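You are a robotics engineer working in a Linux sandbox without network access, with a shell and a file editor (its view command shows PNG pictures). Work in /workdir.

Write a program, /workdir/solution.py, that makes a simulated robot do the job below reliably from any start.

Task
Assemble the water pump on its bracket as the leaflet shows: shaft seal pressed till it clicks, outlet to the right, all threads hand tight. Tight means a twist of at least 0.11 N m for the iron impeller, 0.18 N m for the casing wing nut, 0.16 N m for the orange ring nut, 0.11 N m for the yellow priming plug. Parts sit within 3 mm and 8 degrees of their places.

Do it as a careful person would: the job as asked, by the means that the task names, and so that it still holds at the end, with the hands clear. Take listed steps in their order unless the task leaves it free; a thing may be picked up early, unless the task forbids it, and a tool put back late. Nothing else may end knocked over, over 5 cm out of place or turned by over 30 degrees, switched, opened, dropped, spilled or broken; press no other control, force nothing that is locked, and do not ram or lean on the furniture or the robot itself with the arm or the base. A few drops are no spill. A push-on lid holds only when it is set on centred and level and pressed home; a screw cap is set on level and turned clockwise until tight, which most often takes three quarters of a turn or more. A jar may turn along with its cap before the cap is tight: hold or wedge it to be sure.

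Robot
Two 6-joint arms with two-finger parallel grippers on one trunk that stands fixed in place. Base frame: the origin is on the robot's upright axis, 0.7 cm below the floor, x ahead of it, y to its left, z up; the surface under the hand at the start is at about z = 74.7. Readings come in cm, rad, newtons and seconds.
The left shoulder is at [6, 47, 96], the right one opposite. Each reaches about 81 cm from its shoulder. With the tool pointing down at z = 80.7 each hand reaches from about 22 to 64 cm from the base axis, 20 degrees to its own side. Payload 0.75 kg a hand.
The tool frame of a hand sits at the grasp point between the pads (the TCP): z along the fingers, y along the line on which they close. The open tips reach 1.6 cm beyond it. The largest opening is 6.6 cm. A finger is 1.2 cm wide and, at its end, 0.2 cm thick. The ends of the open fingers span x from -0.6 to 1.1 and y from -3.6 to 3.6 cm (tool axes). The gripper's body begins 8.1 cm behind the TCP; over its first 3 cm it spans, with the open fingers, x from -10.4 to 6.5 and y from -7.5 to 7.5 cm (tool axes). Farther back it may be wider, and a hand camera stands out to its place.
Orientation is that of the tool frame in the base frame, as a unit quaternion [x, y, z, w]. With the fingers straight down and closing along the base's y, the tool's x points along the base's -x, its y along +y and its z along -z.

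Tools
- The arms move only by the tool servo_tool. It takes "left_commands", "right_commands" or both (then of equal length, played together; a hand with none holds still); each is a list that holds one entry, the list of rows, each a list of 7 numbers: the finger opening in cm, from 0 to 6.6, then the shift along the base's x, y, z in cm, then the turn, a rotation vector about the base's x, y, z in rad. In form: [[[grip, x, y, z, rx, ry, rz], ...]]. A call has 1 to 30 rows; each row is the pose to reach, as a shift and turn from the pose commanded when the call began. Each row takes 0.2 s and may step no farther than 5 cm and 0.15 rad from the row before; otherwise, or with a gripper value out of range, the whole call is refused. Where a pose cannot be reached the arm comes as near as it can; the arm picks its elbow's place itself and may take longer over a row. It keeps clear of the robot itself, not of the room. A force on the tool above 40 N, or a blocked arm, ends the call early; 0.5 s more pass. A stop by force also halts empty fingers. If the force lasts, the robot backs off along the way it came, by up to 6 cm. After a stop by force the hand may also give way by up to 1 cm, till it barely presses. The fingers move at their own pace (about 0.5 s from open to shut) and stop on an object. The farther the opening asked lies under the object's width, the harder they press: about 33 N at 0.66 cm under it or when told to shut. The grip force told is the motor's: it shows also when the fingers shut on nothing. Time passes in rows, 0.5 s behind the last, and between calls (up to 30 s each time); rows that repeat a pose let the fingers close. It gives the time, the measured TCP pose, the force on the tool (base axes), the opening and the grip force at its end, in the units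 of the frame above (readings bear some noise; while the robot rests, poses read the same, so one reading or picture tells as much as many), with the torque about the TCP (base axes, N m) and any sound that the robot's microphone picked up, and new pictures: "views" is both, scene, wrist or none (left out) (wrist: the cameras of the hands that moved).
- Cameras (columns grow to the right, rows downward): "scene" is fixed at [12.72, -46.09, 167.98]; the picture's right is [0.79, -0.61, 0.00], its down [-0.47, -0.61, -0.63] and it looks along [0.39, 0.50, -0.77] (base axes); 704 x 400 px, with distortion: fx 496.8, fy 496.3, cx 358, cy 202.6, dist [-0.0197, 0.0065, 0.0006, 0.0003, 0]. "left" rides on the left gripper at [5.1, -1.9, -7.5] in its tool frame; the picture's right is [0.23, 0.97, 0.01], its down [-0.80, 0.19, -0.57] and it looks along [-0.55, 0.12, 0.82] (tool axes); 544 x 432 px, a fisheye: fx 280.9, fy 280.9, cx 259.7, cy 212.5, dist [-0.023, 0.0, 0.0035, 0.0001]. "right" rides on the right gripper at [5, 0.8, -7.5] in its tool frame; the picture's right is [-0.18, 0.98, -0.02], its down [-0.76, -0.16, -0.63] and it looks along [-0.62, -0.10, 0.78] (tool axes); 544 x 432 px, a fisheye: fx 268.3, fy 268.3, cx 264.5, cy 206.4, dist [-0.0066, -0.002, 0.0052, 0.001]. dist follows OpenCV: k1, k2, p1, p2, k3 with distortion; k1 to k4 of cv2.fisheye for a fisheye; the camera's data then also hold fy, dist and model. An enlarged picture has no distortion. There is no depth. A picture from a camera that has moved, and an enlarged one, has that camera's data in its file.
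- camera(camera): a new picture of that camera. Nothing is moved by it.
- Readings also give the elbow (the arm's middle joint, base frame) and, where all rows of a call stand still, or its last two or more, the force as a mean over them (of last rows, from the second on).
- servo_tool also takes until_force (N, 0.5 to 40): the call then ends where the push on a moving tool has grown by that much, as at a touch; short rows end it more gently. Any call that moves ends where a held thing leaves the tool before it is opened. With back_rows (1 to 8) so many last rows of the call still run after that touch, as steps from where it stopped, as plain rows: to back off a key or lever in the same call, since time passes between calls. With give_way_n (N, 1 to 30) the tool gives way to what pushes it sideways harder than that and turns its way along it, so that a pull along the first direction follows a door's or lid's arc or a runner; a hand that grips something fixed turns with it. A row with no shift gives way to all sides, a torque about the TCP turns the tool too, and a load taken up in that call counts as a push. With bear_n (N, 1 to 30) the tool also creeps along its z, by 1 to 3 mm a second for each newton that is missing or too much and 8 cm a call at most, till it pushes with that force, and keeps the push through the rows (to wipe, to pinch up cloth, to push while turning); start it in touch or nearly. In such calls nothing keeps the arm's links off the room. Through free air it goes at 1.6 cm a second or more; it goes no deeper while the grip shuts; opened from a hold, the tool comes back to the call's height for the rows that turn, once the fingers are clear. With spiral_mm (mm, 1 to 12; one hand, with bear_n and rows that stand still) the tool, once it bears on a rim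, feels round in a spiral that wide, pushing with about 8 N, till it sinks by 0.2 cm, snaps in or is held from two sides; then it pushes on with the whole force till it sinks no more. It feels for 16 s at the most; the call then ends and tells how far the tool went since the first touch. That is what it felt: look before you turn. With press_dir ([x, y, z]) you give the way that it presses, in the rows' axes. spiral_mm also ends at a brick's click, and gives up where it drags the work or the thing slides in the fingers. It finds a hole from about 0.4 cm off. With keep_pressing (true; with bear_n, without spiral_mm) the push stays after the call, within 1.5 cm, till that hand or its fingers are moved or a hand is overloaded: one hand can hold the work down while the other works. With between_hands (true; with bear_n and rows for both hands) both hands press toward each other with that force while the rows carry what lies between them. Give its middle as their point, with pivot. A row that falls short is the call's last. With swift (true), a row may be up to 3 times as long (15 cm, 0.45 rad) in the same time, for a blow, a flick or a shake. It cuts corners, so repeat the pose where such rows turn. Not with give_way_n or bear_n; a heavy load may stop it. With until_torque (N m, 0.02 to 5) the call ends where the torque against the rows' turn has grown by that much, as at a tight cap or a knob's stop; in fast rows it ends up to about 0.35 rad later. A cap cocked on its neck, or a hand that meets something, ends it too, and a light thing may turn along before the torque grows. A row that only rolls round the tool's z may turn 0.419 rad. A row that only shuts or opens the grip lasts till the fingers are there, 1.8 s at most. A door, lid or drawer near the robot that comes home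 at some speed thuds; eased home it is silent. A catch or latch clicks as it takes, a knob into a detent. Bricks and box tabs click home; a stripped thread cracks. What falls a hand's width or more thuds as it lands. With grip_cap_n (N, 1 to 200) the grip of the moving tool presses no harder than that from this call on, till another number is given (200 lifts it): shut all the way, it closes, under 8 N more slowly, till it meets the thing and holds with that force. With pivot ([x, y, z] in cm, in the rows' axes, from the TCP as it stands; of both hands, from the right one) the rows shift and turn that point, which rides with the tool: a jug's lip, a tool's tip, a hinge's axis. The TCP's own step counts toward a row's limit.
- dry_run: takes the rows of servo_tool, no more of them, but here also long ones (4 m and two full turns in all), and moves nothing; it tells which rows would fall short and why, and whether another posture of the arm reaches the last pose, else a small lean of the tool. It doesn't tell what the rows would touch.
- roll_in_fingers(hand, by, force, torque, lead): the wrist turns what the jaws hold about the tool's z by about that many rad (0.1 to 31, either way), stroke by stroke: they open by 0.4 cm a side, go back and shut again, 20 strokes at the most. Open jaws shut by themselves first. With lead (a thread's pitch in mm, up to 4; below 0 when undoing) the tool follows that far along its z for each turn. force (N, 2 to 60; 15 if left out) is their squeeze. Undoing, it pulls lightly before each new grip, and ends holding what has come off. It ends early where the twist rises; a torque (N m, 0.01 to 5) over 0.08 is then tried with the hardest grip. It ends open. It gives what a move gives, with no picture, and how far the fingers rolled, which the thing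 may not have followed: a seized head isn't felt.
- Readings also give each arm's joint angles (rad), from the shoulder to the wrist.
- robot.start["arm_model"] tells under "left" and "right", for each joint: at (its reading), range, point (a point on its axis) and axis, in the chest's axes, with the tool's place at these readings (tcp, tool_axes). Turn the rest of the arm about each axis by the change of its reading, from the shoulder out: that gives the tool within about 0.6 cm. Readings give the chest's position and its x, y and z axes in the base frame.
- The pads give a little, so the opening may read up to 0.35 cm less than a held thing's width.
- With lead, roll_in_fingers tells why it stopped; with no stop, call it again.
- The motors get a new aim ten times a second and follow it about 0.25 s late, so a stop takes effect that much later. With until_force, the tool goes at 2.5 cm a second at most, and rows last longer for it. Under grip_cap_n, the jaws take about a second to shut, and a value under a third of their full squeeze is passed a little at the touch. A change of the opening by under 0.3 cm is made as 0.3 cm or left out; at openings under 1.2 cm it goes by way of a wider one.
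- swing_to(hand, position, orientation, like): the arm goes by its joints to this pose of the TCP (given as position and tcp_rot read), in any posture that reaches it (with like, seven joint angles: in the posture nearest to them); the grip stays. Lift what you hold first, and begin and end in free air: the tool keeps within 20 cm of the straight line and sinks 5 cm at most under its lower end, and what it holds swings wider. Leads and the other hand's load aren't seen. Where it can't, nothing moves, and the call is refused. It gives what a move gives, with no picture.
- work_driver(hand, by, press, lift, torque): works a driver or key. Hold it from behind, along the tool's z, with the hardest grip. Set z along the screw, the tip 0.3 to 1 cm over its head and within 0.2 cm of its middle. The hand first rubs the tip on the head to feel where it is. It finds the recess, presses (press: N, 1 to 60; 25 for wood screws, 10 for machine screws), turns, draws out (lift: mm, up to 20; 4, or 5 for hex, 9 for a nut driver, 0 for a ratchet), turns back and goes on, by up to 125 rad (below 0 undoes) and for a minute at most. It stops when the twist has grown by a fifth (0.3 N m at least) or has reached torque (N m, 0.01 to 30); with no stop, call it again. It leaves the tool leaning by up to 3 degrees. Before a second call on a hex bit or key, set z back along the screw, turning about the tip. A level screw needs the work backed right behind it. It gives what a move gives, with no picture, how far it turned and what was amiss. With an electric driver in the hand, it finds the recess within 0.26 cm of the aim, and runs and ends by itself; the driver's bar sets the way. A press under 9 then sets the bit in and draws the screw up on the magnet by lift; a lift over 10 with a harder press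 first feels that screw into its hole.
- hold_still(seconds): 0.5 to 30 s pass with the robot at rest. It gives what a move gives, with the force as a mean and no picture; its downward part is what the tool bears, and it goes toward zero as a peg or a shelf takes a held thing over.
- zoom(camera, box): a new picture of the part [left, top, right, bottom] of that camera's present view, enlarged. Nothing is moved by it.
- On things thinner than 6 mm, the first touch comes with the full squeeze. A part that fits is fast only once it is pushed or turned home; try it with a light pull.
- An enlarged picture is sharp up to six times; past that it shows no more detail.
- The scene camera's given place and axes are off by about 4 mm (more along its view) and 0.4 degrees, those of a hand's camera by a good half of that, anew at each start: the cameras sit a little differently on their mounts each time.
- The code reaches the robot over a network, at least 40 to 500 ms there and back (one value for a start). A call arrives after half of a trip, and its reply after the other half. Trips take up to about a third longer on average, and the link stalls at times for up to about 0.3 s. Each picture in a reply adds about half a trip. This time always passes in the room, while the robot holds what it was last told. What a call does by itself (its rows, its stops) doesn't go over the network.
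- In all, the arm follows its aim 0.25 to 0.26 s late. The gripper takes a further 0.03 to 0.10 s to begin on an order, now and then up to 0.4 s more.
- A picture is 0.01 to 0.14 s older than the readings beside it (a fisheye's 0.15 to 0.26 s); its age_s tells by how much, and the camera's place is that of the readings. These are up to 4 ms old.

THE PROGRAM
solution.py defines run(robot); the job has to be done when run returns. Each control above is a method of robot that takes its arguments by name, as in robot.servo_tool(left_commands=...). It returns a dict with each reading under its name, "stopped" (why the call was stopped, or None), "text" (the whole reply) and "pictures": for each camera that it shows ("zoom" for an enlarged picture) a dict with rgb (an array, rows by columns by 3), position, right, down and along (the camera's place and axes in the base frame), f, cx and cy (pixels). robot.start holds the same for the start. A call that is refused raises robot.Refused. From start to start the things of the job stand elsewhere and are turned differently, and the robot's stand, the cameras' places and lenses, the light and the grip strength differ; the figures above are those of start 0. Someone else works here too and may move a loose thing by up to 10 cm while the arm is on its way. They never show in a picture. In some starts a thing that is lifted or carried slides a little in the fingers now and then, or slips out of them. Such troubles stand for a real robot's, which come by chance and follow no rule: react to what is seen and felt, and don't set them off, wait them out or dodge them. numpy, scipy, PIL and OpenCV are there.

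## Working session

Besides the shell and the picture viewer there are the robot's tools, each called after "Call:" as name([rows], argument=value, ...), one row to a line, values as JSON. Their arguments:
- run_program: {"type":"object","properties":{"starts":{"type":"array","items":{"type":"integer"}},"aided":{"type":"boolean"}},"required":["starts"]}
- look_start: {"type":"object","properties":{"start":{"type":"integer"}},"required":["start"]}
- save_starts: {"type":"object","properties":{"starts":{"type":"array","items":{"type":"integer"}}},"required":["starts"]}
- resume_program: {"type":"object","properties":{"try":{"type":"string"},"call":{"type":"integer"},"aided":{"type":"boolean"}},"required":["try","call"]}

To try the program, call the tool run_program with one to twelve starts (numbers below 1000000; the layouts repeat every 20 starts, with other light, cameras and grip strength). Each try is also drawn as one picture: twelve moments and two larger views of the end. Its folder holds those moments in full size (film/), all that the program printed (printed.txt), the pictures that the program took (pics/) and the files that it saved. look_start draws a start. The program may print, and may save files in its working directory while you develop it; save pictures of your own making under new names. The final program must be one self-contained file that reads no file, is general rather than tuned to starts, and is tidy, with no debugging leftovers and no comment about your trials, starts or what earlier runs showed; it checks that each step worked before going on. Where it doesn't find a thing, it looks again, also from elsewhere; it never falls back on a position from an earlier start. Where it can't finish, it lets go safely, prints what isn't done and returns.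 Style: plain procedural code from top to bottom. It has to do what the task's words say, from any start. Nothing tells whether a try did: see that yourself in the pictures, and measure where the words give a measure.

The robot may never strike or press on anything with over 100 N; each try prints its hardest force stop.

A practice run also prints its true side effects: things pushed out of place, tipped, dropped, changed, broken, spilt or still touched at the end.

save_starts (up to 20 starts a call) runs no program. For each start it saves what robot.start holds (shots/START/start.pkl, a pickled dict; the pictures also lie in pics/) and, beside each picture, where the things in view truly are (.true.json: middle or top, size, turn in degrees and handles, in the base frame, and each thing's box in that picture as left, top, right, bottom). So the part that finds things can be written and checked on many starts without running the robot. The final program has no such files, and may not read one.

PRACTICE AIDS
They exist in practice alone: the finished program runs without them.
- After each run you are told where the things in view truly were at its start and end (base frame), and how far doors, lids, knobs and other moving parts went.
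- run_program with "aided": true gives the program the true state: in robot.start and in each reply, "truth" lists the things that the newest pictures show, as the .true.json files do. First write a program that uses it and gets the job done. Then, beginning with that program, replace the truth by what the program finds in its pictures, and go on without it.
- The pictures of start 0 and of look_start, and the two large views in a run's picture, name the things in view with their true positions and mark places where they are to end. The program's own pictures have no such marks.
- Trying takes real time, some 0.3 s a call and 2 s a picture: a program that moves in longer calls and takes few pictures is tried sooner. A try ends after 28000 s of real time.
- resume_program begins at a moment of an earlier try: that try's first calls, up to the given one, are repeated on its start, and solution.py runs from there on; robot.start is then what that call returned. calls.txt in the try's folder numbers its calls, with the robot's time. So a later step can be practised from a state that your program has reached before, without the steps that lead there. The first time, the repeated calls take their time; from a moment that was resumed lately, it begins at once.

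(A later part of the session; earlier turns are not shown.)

```bash
cd /workdir/dev && cat src/20_motion.py src/40_plan.py devtail.py
```

```text
# ---------------------------------------------------------------- motion

def joints_now(hand):
    return inverse(hand, read_pose(hand))


def joints_for(hand, pose):
    return inverse(hand, as_read(hand, pose))


def lag_of(joints):
    """How far friction keeps each moving joint behind its aim."""
    return np.array([0.0015, 0.75 * abs(sag_of(joints)[1]), 0.003, 0, 0, 0])


def sag_of(joints):
    """How far the arm's weight draws each joint past its aim."""
    upper, lower = np.sin(joints[1] + ELBOW_CRANK), np.sin(joints[1] + joints[2])
    return np.array([0, 0.0165 * upper + 0.0095 * lower + 0.0008, 0.004 * lower, 0, 0, 0])


def play(hand, aims, grip=None, **options):
    """Command a run of aims, one a row, and a finger opening. Returns why the arm stopped short, if it did."""
    arm, aims = ARM[hand], np.reshape(aims, (-1, 4, 4))
    arm["grip"] = arm["grip"] if grip is None else float(np.clip(grip, 0, FULL_OPEN))
    for first in range(0, len(aims), 30):
        twists = twist_between(arm["aim"], aims[first:first + 30])
        rows = np.c_[np.full(len(twists), arm["grip"]), twists[:, 3:], twists[:, :3]].round(6).tolist()
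        reply = command("servo_tool", **{hand + "_commands": [rows]}, **options)
        if reply["stopped"] or tail(reply): say('!!', tail(reply))
        if reply["stopped"] or "out of reach" in reply["text"]:
            arm.update(aim=read_pose(hand), slack=lag_of(joints_now(hand)))
            return reply["stopped"] or "out of reach"
        arm["aim"] = nudged(arm["aim"], twists[-1])
    return ""


def paced(poses, pace):
    """Thin a dense run of poses out to rows of at most that many cm, easing in and out."""
    steps = twist_between(poses[:-1], poses[1:])
    cost = np.maximum(norm(steps[:, :3], axis=1) / min(0.13, 0.12 * pace), norm(steps[:, 3:], axis=1) / max(pace, 1.0))
    along = np.r_[0, np.cumsum(cost)]
    ease = min(0.4, along[-1] / 3)
    marks = np.linspace(ease, along[-1] - ease, int(np.ceil(along[-1] - 2 * ease)) + 1)
    return poses[np.r_[np.searchsorted(along, marks) if along[-1] > 0.5 else [], len(poses) - 1].astype(int)]


def follow(hand, stations, grip=None, pace=4.0, trust=0.8, **options):
    """Move the joints through the stations in spite of friction and sag; shift the believed aim by a share of what was missed."""
    arm, aims = ARM[hand], []
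    stations = np.vstack([inverse(hand, arm["aim"]) - arm["slack"] + sag_of(joints_now(hand)), stations])
    path = np.vstack([np.linspace(a, b, 2 + int(abs(b - a).max() / 0.003)) for a, b in zip(stations, stations[1:])])
    for joints, step in zip(path, np.diff(path, axis=0, prepend=path[:1])):
        arm["slack"] = np.clip(arm["slack"] + 10 * step, -lag_of(joints), lag_of(joints))
        aims.append(joints + arm["slack"] - sag_of(joints))
    stopped = play(hand, paced(forward(hand, aims), pace), grip, **options)
    if not stopped:
        arm["aim"] = nudged(arm["aim"], trust * twist_between(forward(hand, path[-1]), read_pose(hand)))
    return stopped


def swing(hand, goal, grip=None, pace=4.0):
    """Go to a true pose by the joints."""
    return follow(hand, joints_for(hand, goal), grip, pace)


def trim(hand, goal, grip=None):
    """One short step that brings the finger tips to their place in the goal, sparing joints that would have to turn back."""
    arm, joints, tip = ARM[hand], joints_now(hand), frame(shift=TIP)
    weight = np.repeat([50.0, 300.0], 3)
    slopes = twist_between(forward(hand, joints) @ tip, forward(hand, joints + 1e-4 * np.eye(6)) @ tip) * weight / 1e-4
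    miss = twist_between(tool_pose(hand) @ tip, goal @ tip) * weight
    effort = np.array([60.0, 40, 40, 20, 20, 10])
    for _ in range(2):
        step = np.linalg.solve(slopes @ slopes.T + np.diag(effort ** 2), slopes @ miss)
        effort[step * arm["slack"] < 0] *= np.array([3, 20, 2, 1, 1, 1])[step * arm["slack"] < 0]
    step *= min(1, 0.03 / (abs(step).max() + 1e-9))
    slack = np.clip(arm["slack"] + np.array([1, 10, 1, 0, 0, 0]) * step * (abs(step) > 0.0005), -lag_of(joints), lag_of(joints))
    aim = inverse(hand, arm["aim"]) + step + slack - arm["slack"]
    arm["slack"] = slack
    return play(hand, forward(hand, aim), grip)


def tip_miss(hand, goal):
    return carry_points(goal, TIP) - carry_points(tool_pose(hand), TIP)


def bearing(hand):
    """Whether the motors tell more of an upward push on the tool than friction alone would."""
    return LINK["readings"][hand + "_contact_force"][2] > 7.5


def settle(hand, goal, tolerance=0.05, tries=6):
    for _ in range(tries):
        if norm(tip_miss(hand, goal) * [1, 1, 0.4]) < tolerance:
            break
        trim(hand, goal)


def sink(hand, goal, step=0.15, steer=1.0, patience=0.1):
    """Go down to the goal in short steps, slower while off centre, or until the tool bears on something. Returns the height left."""
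    refused = 0.0
    for _ in range(70):
        miss = tip_miss(hand, goal)
        if miss[2] > -0.04 or refused > (patience if bearing(hand) else 2.0):
            break
        down = min(-miss[2], np.clip(1.7 * step - 1.2 * steer * norm(miss[:2]), step / 4, step))
        if trim(hand, shifted(goal, miss * [steer - 1, steer - 1, -1] - down * UP)):
            break
        refused = max(0.0, refused + 0.8 * down - (tip_miss(hand, goal)[2] - miss[2]))
    return -tip_miss(hand, goal)[2]


# ---------------------------------------------------------------- keeping clear

def strain(hand, tools):
    """How awkward the tool pose(s) are for the arm; infinite where it cannot get there."""
    _, shoulder, elbow, twist, pitch, roll = np.moveaxis(inverse(hand, tools) - ARM[hand]["offsets"], -1, 0)
    values = np.stack([norm(wrist_offset(hand, tools), axis=-1), shoulder, elbow, abs(twist), pitch, pitch, abs(roll)], -1)
    easy, utmost = np.array([[55.5, 1.0, 2.5, 1.4, 0.65, 1.7, 2.2], [59.55, 1.21, 2.9, 2.6, 0.1, 2.1, 2.85]])
    shares = np.maximum((values - easy) / (utmost - easy), 0)
    return np.where(shares.max(-1) < 1, shares ** 2 @ [2.3, 3, 2, 2, 3.8, 2, 2] + 0.03 * abs(roll), np.inf)


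@cache
def feelers(kind):
    """Points on a finger or on the gripper's body, densest at the finger's end."""
    points = np.vstack([piece_edges(SHAPES[kind][0], UP)[0], solid(kind)["skin"]])
    spacing = 0.3 * 2.0 ** np.digitize(-points[:, 2:], [1.2, 4.7]) if kind == "finger" else np.full((len(points), 1), 1.8)
    return points[np.unique(np.c_[np.round(points / spacing), spacing], axis=0, return_index=True)[1]]


def gripper_points(gap):
    return np.vstack([carry_points(pose, feelers(kind)) for kind, pose in gripper_solids(np.eye(4), gap)])


def room_at(points, without=None, most=3.0):
    """Distance of each point from the nearest thing or the robot's own platform, the bench aside."""
    room = np.minimum(ROOM["obstacles"].query(points, distance_upper_bound=most)[0],
                      np.max(points[..., ::2] - PLATFORM, axis=-1).clip(max=most))
    for kind, pose in standing(without):
        near = norm(points - middle_of(kind, pose), axis=-1) < 0.6 * norm(solid(kind)["high"] - solid(kind)["low"]) + most
        if near.any():
            room[near] = np.minimum(room[near], distance_to(kind, pose, points[near]))
    return room


def crowding(tools, gap, without=None, margin=0.3, load=None):
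    """For each tool pose, 0 where the gripper has all the room it wants and 1 where it touches something."""
    own = gripper_points(gap)
    if load:
        own = np.vstack([own, skin_of(load["kind"], load["held"])[::3]])
    points = carry_points(tools, own)
    room = np.minimum(room_at(points, without), points[..., 2] - ROOM["bench"] + 0.3)
    return np.max(1 - room / np.minimum(margin + 0.12 * norm(own - TIP, axis=1), 2.5), axis=-1, initial=0.0)


def price_of(crowded):
    return 2 * crowded ** 2 + 60 * max(crowded - 0.8, 0)


def cheapest(costs, surcharge, patience=150):
    """Index and total of the cheapest choice, reckoning the surcharge only for those that may still win."""
    best = None, np.inf
    for flat in np.argsort(costs, axis=None)[:patience]:
        index = np.unravel_index(flat, costs.shape)
        if costs[index] >= best[1] - 0.1:
            break
        best = min(best, (index, costs[index] + surcharge(*index)), key=itemgetter(1))
    return best


def raised(hand, tool, height):
    """The tool pose lifted by that much, and drawn in as far as the arm needs."""
    wrist = wrist_offset(hand, tool) + height * UP
    return shifted(tool, height * UP - unit(wrist * [1, 1, 0]) * max(0, norm(wrist) - 59.6))


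def rise(hand, height, grip=None, pace=1.0):
    return follow(hand, [joints_for(hand, raised(hand, tool_pose(hand), share * height)) for share in (0.3, 0.6, 1)], grip, pace)


def travel(hand, goal, grip=None):
    """Go up, over and down to the goal, as low as the things on the way allow."""
    park(OTHER[hand])
    start, load, best = tool_pose(hand), load_of(hand), (np.inf, None)
    hanging = -UP * DROOP * bool(load and load["kind"] == "gasket")
    for height in (0, 5, 9, 13, 17, 22, 28):
        lifts = [max(ROOM["bench"] + height - pose[2, 3], least) for pose, least in ((start, 0), (goal, 1))]
        stations = joints_for(hand, np.array([start, raised(hand, start, lifts[0] / 2), raised(hand, start, lifts[0]),
                                              raised(hand, goal, lifts[1]), raised(hand, goal, lifts[1] / 2), goal]))
        way = shifted(paced(forward(hand, np.linspace(stations[2], stations[3], 200) + ARM[hand]["offsets"]), 2.0), hanging)
        best = min(best, (crowding(way, max(gap_of(hand), grip or 0), margin=2.5, load=load).max(), stations), key=itemgetter(0))
        if best[0] < 0.2 or norm(twist_between(start, goal) * [10, 10, 6, 1, 1, 0]) < 1.5:
            break
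    stopped = follow(hand, best[1][1:], grip, 2.5 if load else 3.5)
    if stopped:
        raise Setback(f"the {hand} arm has not got to its goal: {stopped}")


def park(hand):
    """Take the hand up and out of the way, and right its wrist if that has folded over."""
    goal = leaning(ARM[hand]["shoulder"] + [24, 0, 6], 0.0, 0.1)
    if norm(tool_pose(hand)[:3, 3] - goal[:3, 3]) > 8:
        lifted = raised(hand, tool_pose(hand), max(0, goal[2, 3] - 6 - tool_pose(hand)[2, 3]))
        follow(hand, joints_for(hand, np.array([lifted, goal])))
    if LINK["readings"][hand + "_joint angles"][5] * LINK["robot"].start[hand + "_joint angles"][5] < 0:
        start = LINK["robot"].start
        command("swing_to", hand=hand, position=goal[:3, 3].tolist(), orientation=list(start[hand + "_tcp_rot"]),
                like=[0, *start[hand + "_joint angles"][1:6], 0])
        ARM[hand].update(aim=read_pose(hand), slack=np.zeros(6))


def viewpoint(point, distance, hands=HANDS, wish=None):
    """A hand and its pose for a free look at the point, from about the direction that is wished for."""
    direction, lean = combinations(np.arange(0, 2 * np.pi, np.pi / 12), np.arange(-0.45, 0.8, 0.15))
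    ray = unit(np.array([-0.3, 0, 1]))
    tools = np.array([leaning(point, direction, lean) @ frame(shift=-ARM[hand]["mount"][:3, 3] - distance * ray) for hand in hands])
    sides = -tools[0, :, :3, :3] @ ray
    costs = np.array([strain(hand, own) + 0.01 * norm(tool_pose(hand)[:3, 3] - point) for hand, own in zip(hands, tools)])
    costs += 4 * abs(sides[:, 2] - 0.85) if wish is None else 6 * norm(sides - unit(wish), axis=1)
    screens = [(kind, pose) for kind, pose in standing() if norm(middle_of(kind, pose)[:2] - point[:2]) > 2]

    def surcharge(side, number):
        hidden = not in_sight(point[None], point + distance * sides[number], screens)[0]
        return 3 * hidden + price_of(crowding(tools[side, number], FULL_OPEN, margin=2.5))

    index, cost = cheapest(costs, surcharge)
    if cost > 20:
        raise Setback("no hand can look there")
    return hands[index[0]], tools[index]


def look_at(point, radius, hands=HANDS, wish=None):
    """Take a hand's camera to the point for an enlarged picture."""
    hand, tool = viewpoint(point, 15 + radius, hands, wish)
    travel(hand, tool, FULL_OPEN)
    command("hold_still", seconds=0.5)
    return close_up(hand, point, radius)


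# ---------------------------------------------------------------- choosing grips

ALL_ROUND = np.arange(24) * np.pi / 12


def pinch(height, width, depth, floor, directions=range(0, 180, 15), price=0.0, aside=0.0, tipped=0.0):
    """A way to hold a part: at that height and width, that deep between the fingers, which stay above the floor."""
    directions = np.radians(np.r_[directions, np.add(directions, 180)])
    return dict(height=height, width=width, depth=depth, floor=floor, directions=directions, price=price, aside=aside, tipped=tipped)


PINCHES = {
    "seal": [pinch(0.7, 2.45, 0.4, 0.15)],
    "shim": [pinch(0.1, 2.23, 0.1, -0.01)],
    "impeller": [pinch(2.05, 1.92, 0.45, 1.48)],
    "gasket": [pinch(0.15, 0.6, 0.15, -0.01, aside=side) for side in (4.9, -4.9)],
    "diffuser": [pinch(4.2, 3.04, 0.6, 3.4)],
    "neck ring": [pinch(0.32, 4.48, 0.25, 0.04)],
    "casing": [pinch(5.7, 4.0, 0.8, 4.5)],
    "wing nut": [pinch(0.6, 1.2, 0.3, 0.15, [-20, -10, 0, 10, 20]),
                 *[pinch(0.6, 1.25, 0.3, 0.25, [-20, 20], 1.5, tipped=angle) for angle in (0.17, -0.17)],
                 pinch(1.05, 2.85, 0.55, 0.2, [90], 0.5), pinch(1.05, 2.85, 0.55, 0.2, [80, 100], 1.0),
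                 *[pinch(1.05, 2.85, 0.55, 0.3, [80, 100], 2.0, tipped=angle) for angle in (0.14, -0.14)],
                 pinch(1.05, 2.85, 0.08, 0.2, [90], 2.5)],
    "washer": [pinch(0.125, 2.2, 0.125, -0.01)],
    "plug": [pinch(2.25, 0.5, 0.5, 1.6, [0]), pinch(2.5, 0.5, 0.3, 1.6, [0], 1.0), pinch(2.25, 0.75, 0.5, 1.6, [-10, 10], 1.5),
             pinch(2.2, 2.18, 0.5, 1.6, [90], 1.0), pinch(2.2, 2.18, 0.5, 1.6, [80, 100], 1.5),
             pinch(1.28, 2.25, 0.4, -1, price=2.0), pinch(1.43, 2.85, 0.3, -1, [0], 3.0, tipped=QUARTER)],
    "valve": [pinch(1.7, 1.58, 0.45, 1.15)],
    "hose tail": [pinch(3.2, 2.4, 0.8, 0.6)],
    "ring nut": [pinch(1.1, 5.16, 0.6, 0.3)],
}


@cache
def grips_of(kind):
    """Tool poses in the part's own frame, the widths that they hold, and how poor they are."""
    size, found = ROOM["size"], []
    for way in PINCHES[kind]:
        direction, lean = combinations(way["directions"], np.r_[-3.1:-1.25:0.2, -1.2:1.25:0.1, 1.3:3.2:0.2])
        sine, cosine = abs(np.sin(lean)), np.maximum(np.cos(lean), 0)
        over = way["depth"] * cosine + 0.5 * sine - (way["height"] - way["floor"])
        back = np.maximum(over, 0) / (way["depth"] * cosine + 0.3 * sine + 1e-6)
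        spot = TIP + np.c_[0.3 * back * np.sign(lean), np.full(len(lean), way["aside"] * size), way["depth"] * (back - 1)]
        tools = (frame(np.outer(direction, UP), UP * way["height"] * size) @ spin(0, way["tipped"]) @ spin(1, np.pi - lean)
                 @ frame(shift=-spot))
        points = gripper_points(way["width"] * size + 0.2)
        fits = (back < 1.05) & (distance_to(kind, np.eye(4), carry_points(tools, points[points[:, 2] > -4][::2])).min(1) > -0.02)
        found.append((tools[fits], np.full(fits.sum(), way["width"] * size), way["price"] + 0.5 * back[fits] ** 2))
    return [np.concatenate(column) for column in zip(*found)]


def grip_costs(hand, kind, pose, lift=1.5):
    """For each grip on the part at that pose, how awkward it is there and that much higher, the things around it aside."""
    tools = pose @ grips_of(kind)[0]
    lowest = skin_of(kind, pose)[:, 2].min()
    corners = np.vstack([piece["corners"].reshape(-1, 3) for piece in SHAPES["gripper"]])
    fine = ((tools[:, 2, 2] < -0.3) & (abs(tools[:, 2, 1]) < 0.45)
            & (carry_points(tools, corners)[..., 2].min(1) > np.clip(lowest, ROOM["bench"], ROOM["bench"] + 1) + 0.5)
            & (carry_points(tools, TIP + [[0.5, 0, 0], [-0.5, 0, 0]])[..., 2].min(1) > lowest - 0.1))
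    costs = np.full(len(tools), np.inf)
    costs[fine] = (np.maximum(strain(hand, tools[fine]), strain(hand, shifted(tools[fine], lift * UP)))
                   + 1.5 * np.arccos(-tools[fine, 2, 2].clip(-1)) ** 2 + 12 * tools[fine, 2, 1] ** 2)
    return costs


def free_spot(name):
    """The best empty place on the bench that both hands reach."""
    spots = np.column_stack(combinations(np.arange(29, 43, 1.5), np.arange(-15, 15.1, 1.5), [ROOM["bench"] + 1]))
    merit = np.minimum(room_at(spots, name, 14) - radius_of(kind_of(name)), 7) - 0.2 * norm(spots[:, :2] - [34, 0], axis=1)
    return spots[merit.argmax()] - UP


def resting_poses(name):
    """Poses in which the part can be set down on an empty place, to be taken anew."""
    kind, pose = BODY[name]["kind"], BODY[name]["pose"]
    lies = ([frame(shift=-middle_of(kind, pose)) @ pose] * bool(tilt_of(pose) > 0.8) + [np.eye(4)] * (kind != "plug")
            + [spin(0, 1.7), spin(0, -1.7)] * bool(tilt_of(pose) > 2.3))
    spot = free_spot(name)
    return np.concatenate([frame(np.outer(ALL_ROUND[::2], UP), spot - UP * skin_of(kind, lie)[:, 2].min()) @ lie
                           for lie in lies or [np.eye(4)]])


def plan_carry(name, seats, askew=0.0):
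    """The part's next move, to a seat or to a stop on the bench: its cost, the hand, the grip and its width, and the goal."""
    kind, lying = BODY[name]["kind"], BODY[name]["pose"]
    pose = turned(lying, middle_of(kind, lying), askew)
    tools, widths, prices = grips_of(kind)
    goals = np.concatenate([seats, resting_poses(name)])
    ends = np.concatenate([shifted(seats, 0.7 * SEATS[kind][2] * UP), goals[len(seats):]])
    taking = np.array([grip_costs(hand, kind, pose) for hand in HANDS]) + prices
    giving = np.array([[grip_costs(hand, kind, goal, SEATS[kind][1] + 0.7) for hand in HANDS] for goal in goals])
    if kind in TIGHT:
        giving[:len(seats)] += sum(np.minimum(np.roll(giving[:len(seats)], back, 0), 4) for back in (1, 2, 3, 4)) / 4
    known = {}

    def cramped(place, grip):
        tool = place @ tools[grip]
        key = (np.round(tool, 2) + 0.0).tobytes(), widths[grip]
        if key not in known:
            known[key] = price_of(crowding(shifted(tool, np.outer([0, 1.2, 2.5], UP)), widths[grip] + 0.8, name).max())
            if known[key] < 20:
                known[key] += 6 * (1 - in_sight(skin_of(kind, place)[::9] + UP / 2, carry_points(tool, [5, 0, -7.5]) + UP,
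                                                standing(name)).mean()) ** 2
        return known[key]

    onward = np.zeros(len(goals))
    for stop in range(len(seats), len(goals)):
        cost = cheapest(giving[:len(seats)] + giving[stop] + prices, lambda seat, _, grip: cramped(ends[seat], grip), 12)[1]
        onward[stop] = bool(len(seats)) * (3 + min(cost, 30)) + 0.3 * tilt_of(goals[stop])
    index, cost = cheapest(giving + taking + onward[:, None, None],
                           lambda goal, _, grip: cramped(pose, grip) + (cramped(pose, grip) < 20 and cramped(ends[goal], grip)), 3000)
    if len(seats): say('plan', name, askew, index and (HANDS[index[1]], bool(index[0] < len(seats)), np.degrees(np.pi - tilt_of(np.array([pose, goals[index[0]]]) @ tools[index[2]])).round(), widths[index[2]].round(1)), cost, 'checks', len(known))
    goal, side, grip = index or (0, 0, 0)
    return cost + 15 * abs(askew), HANDS[side], inv(lying) @ pose @ tools[grip], widths[grip] + 2 * abs(askew), goals[goal]


def choose_move(name, seats):
    """Plan the part's next move; one that lies awkwardly may be gripped askew, so that the fingers turn it into line."""
    move = plan_carry(name, seats)
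    if move[0] > 12 and (tilt_of(BODY[name]["pose"]) > 0.3 or kind_of(name) in WINGED):
        move = min([move, *(plan_carry(name, seats, askew) for askew in (0.25, -0.25, 0.55, -0.55))], key=itemgetter(0))
    return move


# ---------------------------------------------------------------- dev only
import pickle, time, traceback, sys, os, resource, copy
np.set_printoptions(precision=2, suppress=True, linewidth=170)
DEV = dict(n=0, t0=time.time(), log=None, truth={}, pics=0)
_command = command
def command(name, **arguments):
    reply = _command(name, **arguments)
    DEV['n'] += 1
    DEV['pics'] += len(reply.get('pictures') or {})
    if reply.get('truth'): DEV['truth'] = reply['truth']
    if DEV['log']:
        slim = {k: v for k, v in reply.items() if k != 'pictures'}
        slim['pictures'] = {c: {a: b for a, b in p.items() if a != 'rgb'} for c, p in (reply.get('pictures') or {}).items()}
        pickle.dump((DEV['n'], name, arguments, slim), DEV['log']); DEV['log'].flush()
    return reply
def say(*a):
    line = ' '.join(f'{x:.2f}' if isinstance(x, float) else str(x) for x in a)
    if DEV.get('out'):
        DEV['out'].write(f"[{DEV['n']} c{time.process_time():.0f}] {line}\n"); DEV['out'].flush()
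    else: print(line)
def pack(v):
    return dict({k: x for k, x in v.items() if k not in ('rgb', 'soft', 'energy', 'flat')}, jpg=cv2.imencode('.png', v['rgb'])[1])
_run = run
def run(robot):
    DEV['log'] = open('log.pkl', 'wb'); DEV['out'] = open('out.txt', 'w'); DEV['truth'] = robot.start.get('truth')
    pickle.dump(robot.start, DEV['log'])
    try:
        experiment(robot)
    except BaseException:
        say(traceback.format_exc()); print(traceback.format_exc()[-400:])
    print(f"real {time.time()-DEV['t0']:.0f} cpu {time.process_time():.0f} pics {DEV['pics']} mem {resource.getrusage(0).ru_maxrss//1024}")

def draw(v, solids, screens=(), col=(255, 0, 255), im=None, count=1200):
    im = v['rgb'].copy() if im is None else im
    for p in visible_edges(solids, v, screens, count)[1]: cv2.circle(im, tuple((p * 16).round().astype(int)), 10, col, -1, cv2.LINE_AA, 4)
    return im
KINDS={'brass shim':'shim','cream diffuser':'diffuser','red neck ring':'neck ring','check valve':'valve','grey hose tail':'hose tail','green plug washer':'washer','shaft seal':'seal','iron impeller':'impeller','orange ring nut':'ring nut','large casing gasket':'gasket','blue pump casing':'casing','casing wing nut':'wing nut','yellow priming plug':'plug'}

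_as_view = as_view
def as_view(camera, picture): return dict(_as_view(camera, picture), n=DEV['n'])
def slim(v): return {k: x for k, x in v.items() if k not in ('rgb', 'soft', 'energy', 'flat')}
def show(tag, view, solids, screens=()):
    if DEV['log']:
        with open('shows.pkl', 'ab') as f: pickle.dump((tag, slim(view), solids, screens, ROOM['size']), f)
def dump(tag):
    R = dict(ROOM, views=[slim(v) for v in ROOM.get('views', [])])
    pickle.dump((ARM, R, BODY, DEV['n']), open(f"state_{DEV['n']}.pkl", 'wb')); say('STATE', tag)
def restore(robot, path):
    A, R, B, DEV['n'] = pickle.load(open(path, 'rb')); ARM.update(A); ROOM.update(R); BODY.clear(); BODY.update(B); LINK.update(robot=robot, readings=robot.start, heard="")
def tail(r): return ' | '.join(l[:130] for l in r['text'].split('\n') if (l.startswith(('heard', 'stopped', 'note')) or ':' not in l[:24]) and 'joints allow' not in l)
def true_of(word): return [(t['centre'], t.get('turn'), t.get('size')) for t in (DEV['truth'] or []) if word in t['name']]
def near_truth(body):
    T = [t for t in (DEV['truth'] or []) if KINDS.get(t['name']) == body['kind']]
    t = min(T, key=lambda t: norm(body['pose'][:3, 3] - t['centre']), default=None)
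    return (t['centre'], t.get('yaw'), t.get('tilt')) if t else ''
```

```bash
cd /workdir/dev && cat src/25_fit.py src/38_search.py; ./b e10 && wc /workdir/solution.py; free -m; df -h /workdir | tail -1
```

```text
# ---------------------------------------------------------------- fitting solids to pictures

def edges_of(solids, eye):
    points, spans = [], []
    for kind, pose in solids:
        size = size_of(kind)
        for piece in SHAPES[kind][:1 if kind == "finger" else None]:
            middle, span = piece_edges(piece, carry_points(inv(pose), eye) / size)
            points.append(carry_points(pose, size * middle))
            spans.append(size * span @ pose[:3, :3].T)
    return np.vstack(points), np.vstack(spans)


def in_picture(view, points):
    pixels = project(view, points)
    inside = np.all((pixels > 4) & (pixels < np.subtract(view["rgb"].shape[1::-1], 5)), axis=-1)
    return inside & (unit(points - view["pose"][:3, 3]) @ view["pose"][:3, 2] > 0.55)


def hands_in(view):
    return [piece for tool, gap in view["grippers"].values() for piece in gripper_solids(tool, gap)]


def visible_edges(solids, view, screens=(), count=600):
    """Evenly spread points on the edges that the view shows, their pixels and their normals there."""
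    eye = view["pose"][:3, 3]
    points, spans = edges_of(solids, eye)
    pixels = project(view, points)
    spans = project(view, points + spans / 2) - project(view, points - spans / 2)
    length = np.cumsum(norm(spans, axis=1) * in_picture(view, points))
    chosen = np.flatnonzero(np.diff(length // max(2.0, length[-1] / count), prepend=0))
    chosen = chosen[in_sight(points[chosen], eye, [*solids, *screens, *hands_in(view)])]
    return points[chosen], pixels[chosen], unit(spans[chosen, ::-1] * [1, -1]), chosen


def softened(view):
    """The picture on a scale on which dark and light things have about equal contrast."""
    if "soft" not in view:
        blur = 0.6 if view.get("model") == "fisheye" else 0.9
        view["soft"] = cv2.GaussianBlur(np.log(view["rgb"].astype(np.float32) + 40), (0, 0), blur)
    return view["soft"]


def edge_peaks(view, pixels, normals, reach):
    """Strength (0 to 1) and exact offset of the edges met along each normal, pixel by pixel."""
    steps = np.arange(-reach - 2, reach + 3)
    line = pixels[:, None] + steps[:, None] * normals[:, None]
    rows = [cv2.remap(softened(view), (line + side * normals[:, None, ::-1] * [1, -1]).astype(np.float32), None,
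                      cv2.INTER_LINEAR, borderMode=cv2.BORDER_REPLICATE) for side in (-1.5, 0, 1.5)]
    mean = sum(rows) / 3
    across = norm(mean[:, 2:] - mean[:, :-2], axis=2) / 2
    along = norm(rows[2] - rows[0], axis=2)[:, 2:-2] / 3
    before, here, after = across[:, :-2], across[:, 1:-1], across[:, 2:]
    clean = np.maximum(here - 1.5 * along - 0.004, 0) * ((here > before) & (here >= after))
    return clean / (clean + 0.02), steps[2:-2] + np.clip((after - before) / (4 * here - 2 * before - 2 * after + 1e-9), -0.5, 0.5)


def pixel_slopes(view, points):
    return (project(view, points + 0.01 * np.eye(3)[:, None]) - project(view, points)) / 0.01


def edge_slopes(view, points, normals, centre):
    """Pixels along the normals for a turn about the centre, a shift, and a growth."""
    by_shift = np.sum(pixel_slopes(view, points) * normals, 2).T
    return np.c_[np.cross(points - centre, by_shift), by_shift, np.sum((points - centre) * by_shift, 1)]


def pulled_to_edges(strength, offset, expected, blur):
    """For each model point the offset of the edges near where it is expected, and how sure that is."""
    vote = strength * np.exp(-0.5 * ((offset - expected[..., None]) / blur) ** 2)
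    total = vote.sum(-1)
    return (vote * offset).sum(-1) / (total + 1e-9), total / (total + 0.25)


def middle_of(kind, pose):
    return carry_points(pose, size_of(kind) * UP * (solid(kind)["low"] + solid(kind)["high"]) / 2)


def fit(solids, views, spread, screens=(), blurs=(4, 2, 1.2), growth=1e-6, wobble=0.0015):
    """Move the solids as one until their edges lie on those of the pictures.

    spread is how far they may turn about and shift along x, y and z; wobble is each picture's own error.
    Returns the move, the share of the edges that were found, and by how much the solids seem larger.
    """
    centre = middle_of(*solids[0])
    spread = np.r_[spread, growth, np.repeat([wobble * view["f"] * (len(views) > 1) for view in views], 2)] + 1e-6
    state = np.zeros(len(spread))
    move, support = np.eye(4), 0.0
    for blur in blurs:
        found = []
        for number, view in enumerate(views):
            points, pixels, normals, _ = visible_edges([(kind, move @ pose) for kind, pose in solids], view, screens)
            if len(points) > 10:
                slopes = np.zeros((len(points), len(state)))
                slopes[:, :7] = edge_slopes(view, points, normals, centre + state[3:6])
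                slopes[:, 7 + 2 * number:9 + 2 * number] = normals
                pixels += normals * (slopes[:, 6:] @ state[6:])[:, None]
                found.append((slopes, *edge_peaks(view, pixels, normals, int(3 * blur + 3))))
        if not found:
            return move, 0.0, 0.0
        slopes, strength, offset = map(np.vstack, zip(*found))
        change = np.zeros(len(state))
        for _ in range(10):
            target, sure = pulled_to_edges(strength, offset, slopes @ change, blur)
            weighted = slopes.T * sure / (4 * blur ** 2)
            change = np.linalg.solve(weighted @ slopes + np.diag(spread ** -2), weighted @ target - state / spread ** 2)
        state += change
        move, support = frame(state[:3], centre + state[3:6]) @ frame(shift=-centre), sure.mean()
    return move, support, state[6]


def edge_energy(view, shrink):
    """For each of eight directions, how much more of an edge each pixel is than its surroundings."""
    maps = view.setdefault("energy", {})
    if shrink not in maps:
        small = cv2.resize(softened(view), None, fx=1 / shrink, fy=1 / shrink, interpolation=cv2.INTER_AREA)
        dx, dy = cv2.Scharr(small, -1, 1, 0) / 32, cv2.Scharr(small, -1, 0, 1) / 32
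        slopes = [norm(dx * np.cos(angle) + dy * np.sin(angle), axis=2) for angle in np.arange(8, dtype=np.float32) * np.pi / 8]
        clean = np.maximum(slopes - np.roll(slopes, 4, 0) - 0.006, 0)
        maps[shrink] = np.array([np.pad(cv2.GaussianBlur(edge, (0, 0), 0.7) - cv2.GaussianBlur(edge, (0, 0), 5), 1)
                                 for edge in clean / (clean + 0.06)], np.float16)
    return maps[shrink]


def best_shift(solids, views, reach, screens=()):
    """The shift within reach (along x, y and z) at which the solids' edges meet the most edges, and its score."""
    centre = middle_of(*solids[0])
    step = max(0.08, (np.prod(np.add(reach, 0.05)) / 1000) ** (1 / 3))
    shifts = np.column_stack(combinations(*[np.linspace(-far, far, 2 * round(far / step) + 1) * (far > step / 2) for far in reach]))
    shifts = shifts.astype(np.float32)
    scores, count = np.zeros(len(shifts)), 20
    for view in views:
        points, pixels, normals, _ = visible_edges(solids, view, screens, 300)
        shrink = 2 ** int(np.clip(np.log2(1.4 * step * view["f"] / norm(centre - view["pose"][:3, 3])), 0, 3))
        energy = edge_energy(view, shrink)
        slopes = np.array([*pixel_slopes(view, points), pixels + 0.5 + shrink], np.float32) / shrink
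        columns, rows = (np.clip(np.insert(shifts, 3, 1, 1) @ slopes[..., axis], 0, energy.shape[2 - axis] - 1).astype(np.int16)
                         for axis in (0, 1))
        direction = np.round(np.arctan2(normals[:, 1], normals[:, 0]) * 8 / np.pi).astype(int) % 8
        scores += energy[direction, rows, columns].sum(1, np.float32)
        count += len(pixels)
    scores *= 1 - 0.05 * np.sum((shifts / np.add(reach, 0.05)) ** 2, 1)
    return shifts[scores.argmax()], scores.max() / count


def locate(kind, guesses, views, reach, turn=0.05, screens=(), tries=2):
    """The best pose of a solid near any of the guessed ones, and the share of its edges that the views show there."""
    rough = [(*best_shift([(kind, guess)], views[-3:], reach, screens), guess) for guess in np.reshape(guesses, (-1, 4, 4))]
    results = []
    for shift, _, guess in sorted(rough, key=itemgetter(1))[-tries:]:
        move, support, _ = fit([(kind, shifted(guess, shift))], views, np.r_[np.ones(3) * turn, np.minimum(reach, 0.5)], screens)
        results.append((move @ shifted(guess, shift), support))
    return max(results, key=itemgetter(1))


def measure_bracket(place):
    """Set the bracket's pose and the kit's size, and bring both arms and both cameras' colours to agree on it."""
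    guesses = frame(np.outer(np.arange(-1, 1.01, 0.08), UP), place * [1, 1, 0] + (ROOM["bench"] + 3.25) * UP)
    pose, support = locate("bracket", guesses, views_of(place, 10, ROOM["views"]), [0.4, 0.4, 0.4])
    if support < 0.4:
        raise Setback("the bracket is not in sight")
    BODY["bracket"] = dict(kind="bracket", pose=pose, hand=None, mounted=True)
    views = {hand: [] for hand in HANDS}
    for hand in HANDS:
        for angle in heading(hand, place) + np.array([-1.1, 0, 1.1]):
            views[hand].append(look_at(pose[:3, 3] + 1.5 * UP, 8, [hand], np.array([-np.cos(angle), -np.sin(angle), 1.3])))
            ROOM["views"].append(snapshot(hand))
    for _ in range(3):
        moves, _, growths = zip(*(fit([("bracket", pose)], views[hand], [0.01, 0.01, 0.03, 0.3, 0.3, 0.3], blurs=(6, 3, 1.5, 1),
                                      growth=0.03) for hand in HANDS))
        seen = np.array(moves) @ pose
        pose = nudged(pose, twist_between(pose, seen).mean(0))
        ROOM["size"] *= 1 + np.mean(growths)
    BODY["bracket"]["pose"] = frame(UP * yaw_of(pose), pose[:3, 3])
    for hand, own in zip(HANDS, seen):
        ARM[hand]["cast"] = colour_of("bracket", own, views[hand])
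        ARM[hand]["base"] = shifted(ARM[hand]["base"], (pose - own)[:3, 3])
        say(hand, 'reg', twist_between(own, BODY["bracket"]["pose"]) * [57, 57, 57, 10, 10, 10], np.array(growths) * 100)
    for view in ROOM["views"]:
        view.pop("flat", None)


def radius_of(kind):
    return norm(solid(kind)["high"] - solid(kind)["low"]) / 2.4


def usual_tilts(kind):
    return LOOKS[kind][2][:2] if kind == "plug" else [0]


def inspect(name, pose):
    """Look closely at what may be the part; if it is, note its pose."""
    kind = kind_of(name)
    middle = middle_of(kind, pose)
    view = look_at(middle, radius_of(kind) + 1.2)
    guesses = np.concatenate([[pose], ways_to_lie(kind, usual_tilts(kind), middle)[:30 * (kind != "casing")]])
    pose, likeness = recognise(kind, guesses, [view], [0.7, 0.7, 0.25], standing(name))
    say('inspect', name, pose[:3, 3] - UP * ROOM['bench'], 'tilt', np.degrees(tilt_of(pose)), likeness); show('inspect', view, [(kind, pose)], standing(name))
    if likeness > -0.06:
        BODY[name] = dict(kind=kind, pose=pose, hand=None, mounted=False)
    return likeness > -0.06


def kind_of(name):
    return name.rstrip(" 123")


def search(name, views, layer_at, thorough):
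    """Go through the places where the views may show the part until a close look bears one out."""
    kind, tried, doubtful = kind_of(name), [], []
    tilts = sorted({*usual_tilts(kind), *LOOKS[kind][2] * thorough})
    orders = [False, True] if kind in ("wing nut", "plug") else [True, False][:1 + thorough]
    places = np.stack([likely_places(kind, layer_at, upright, 40) for upright in orders], 1).reshape(-1, 3)

    def taken(place):
        return any(distance_to(other, pose, place) < 0.05 if other in ("bracket", "gasket") or thorough and radius_of(other) > 3
                   else norm((place - middle_of(other, pose)) * [1, 1, 0.5]) < solid(other)["high"][0] for other, pose in standing())

    for place in places:
        cuttings = views_of(place, radius_of(kind) + 1.5, views)
        if len(tried) >= 10 or not cuttings or taken(place) or any(norm(place - other) < 0.8 for other in tried):
            continue
        tried.append(place)
        pose, likeness = recognise(kind, ways_to_lie(kind, tilts, place), cuttings, [1.2, 1.2, 0.7], assembly())
        if likeness > -0.06 and not taken(middle_of(kind, pose)):
            if likeness < 0.06:
                doubtful.append((-likeness, pose))
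            elif inspect(name, pose):
                return True
    return any(inspect(name, pose) for _, pose in sorted(doubtful, key=itemgetter(0))[:3])


def layers_of(views):
    return lru_cache(10)(lambda quarters: layer_of(views, quarters / 4))


def take_stock():
    """Calibrate both arms on pictures of the bench, then find the bracket, the parts and the obstacles."""
    park("right")
    ROOM["views"] = views = survey("left") + survey("right")
    calibrate(views)
    ROOM["obstacles"] = KDTree(ROOM["spots"])
    measure_bracket(likely_places("bracket", layers_of(views), True, 1)[0])
    ROOM["edges"] = raised_edges(views)
    map_obstacles()
    layer_at = layers_of(views)
    for thorough in (False, True):
        for name in sorted(set(ORDER) - set(BODY), key=lambda name: (list(LOOKS).index(kind_of(name)), name)):
            search(name, views, layer_at, thorough)
    map_obstacles()
  1968  12625 101706 /workdir/solution.py
               total        used        free      shared  buff/cache   available
Mem:            3984         385        3481          13         353        3599
Swap:              0           0           0
/dev/vda        252G  3.0G   79G   4% /
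```

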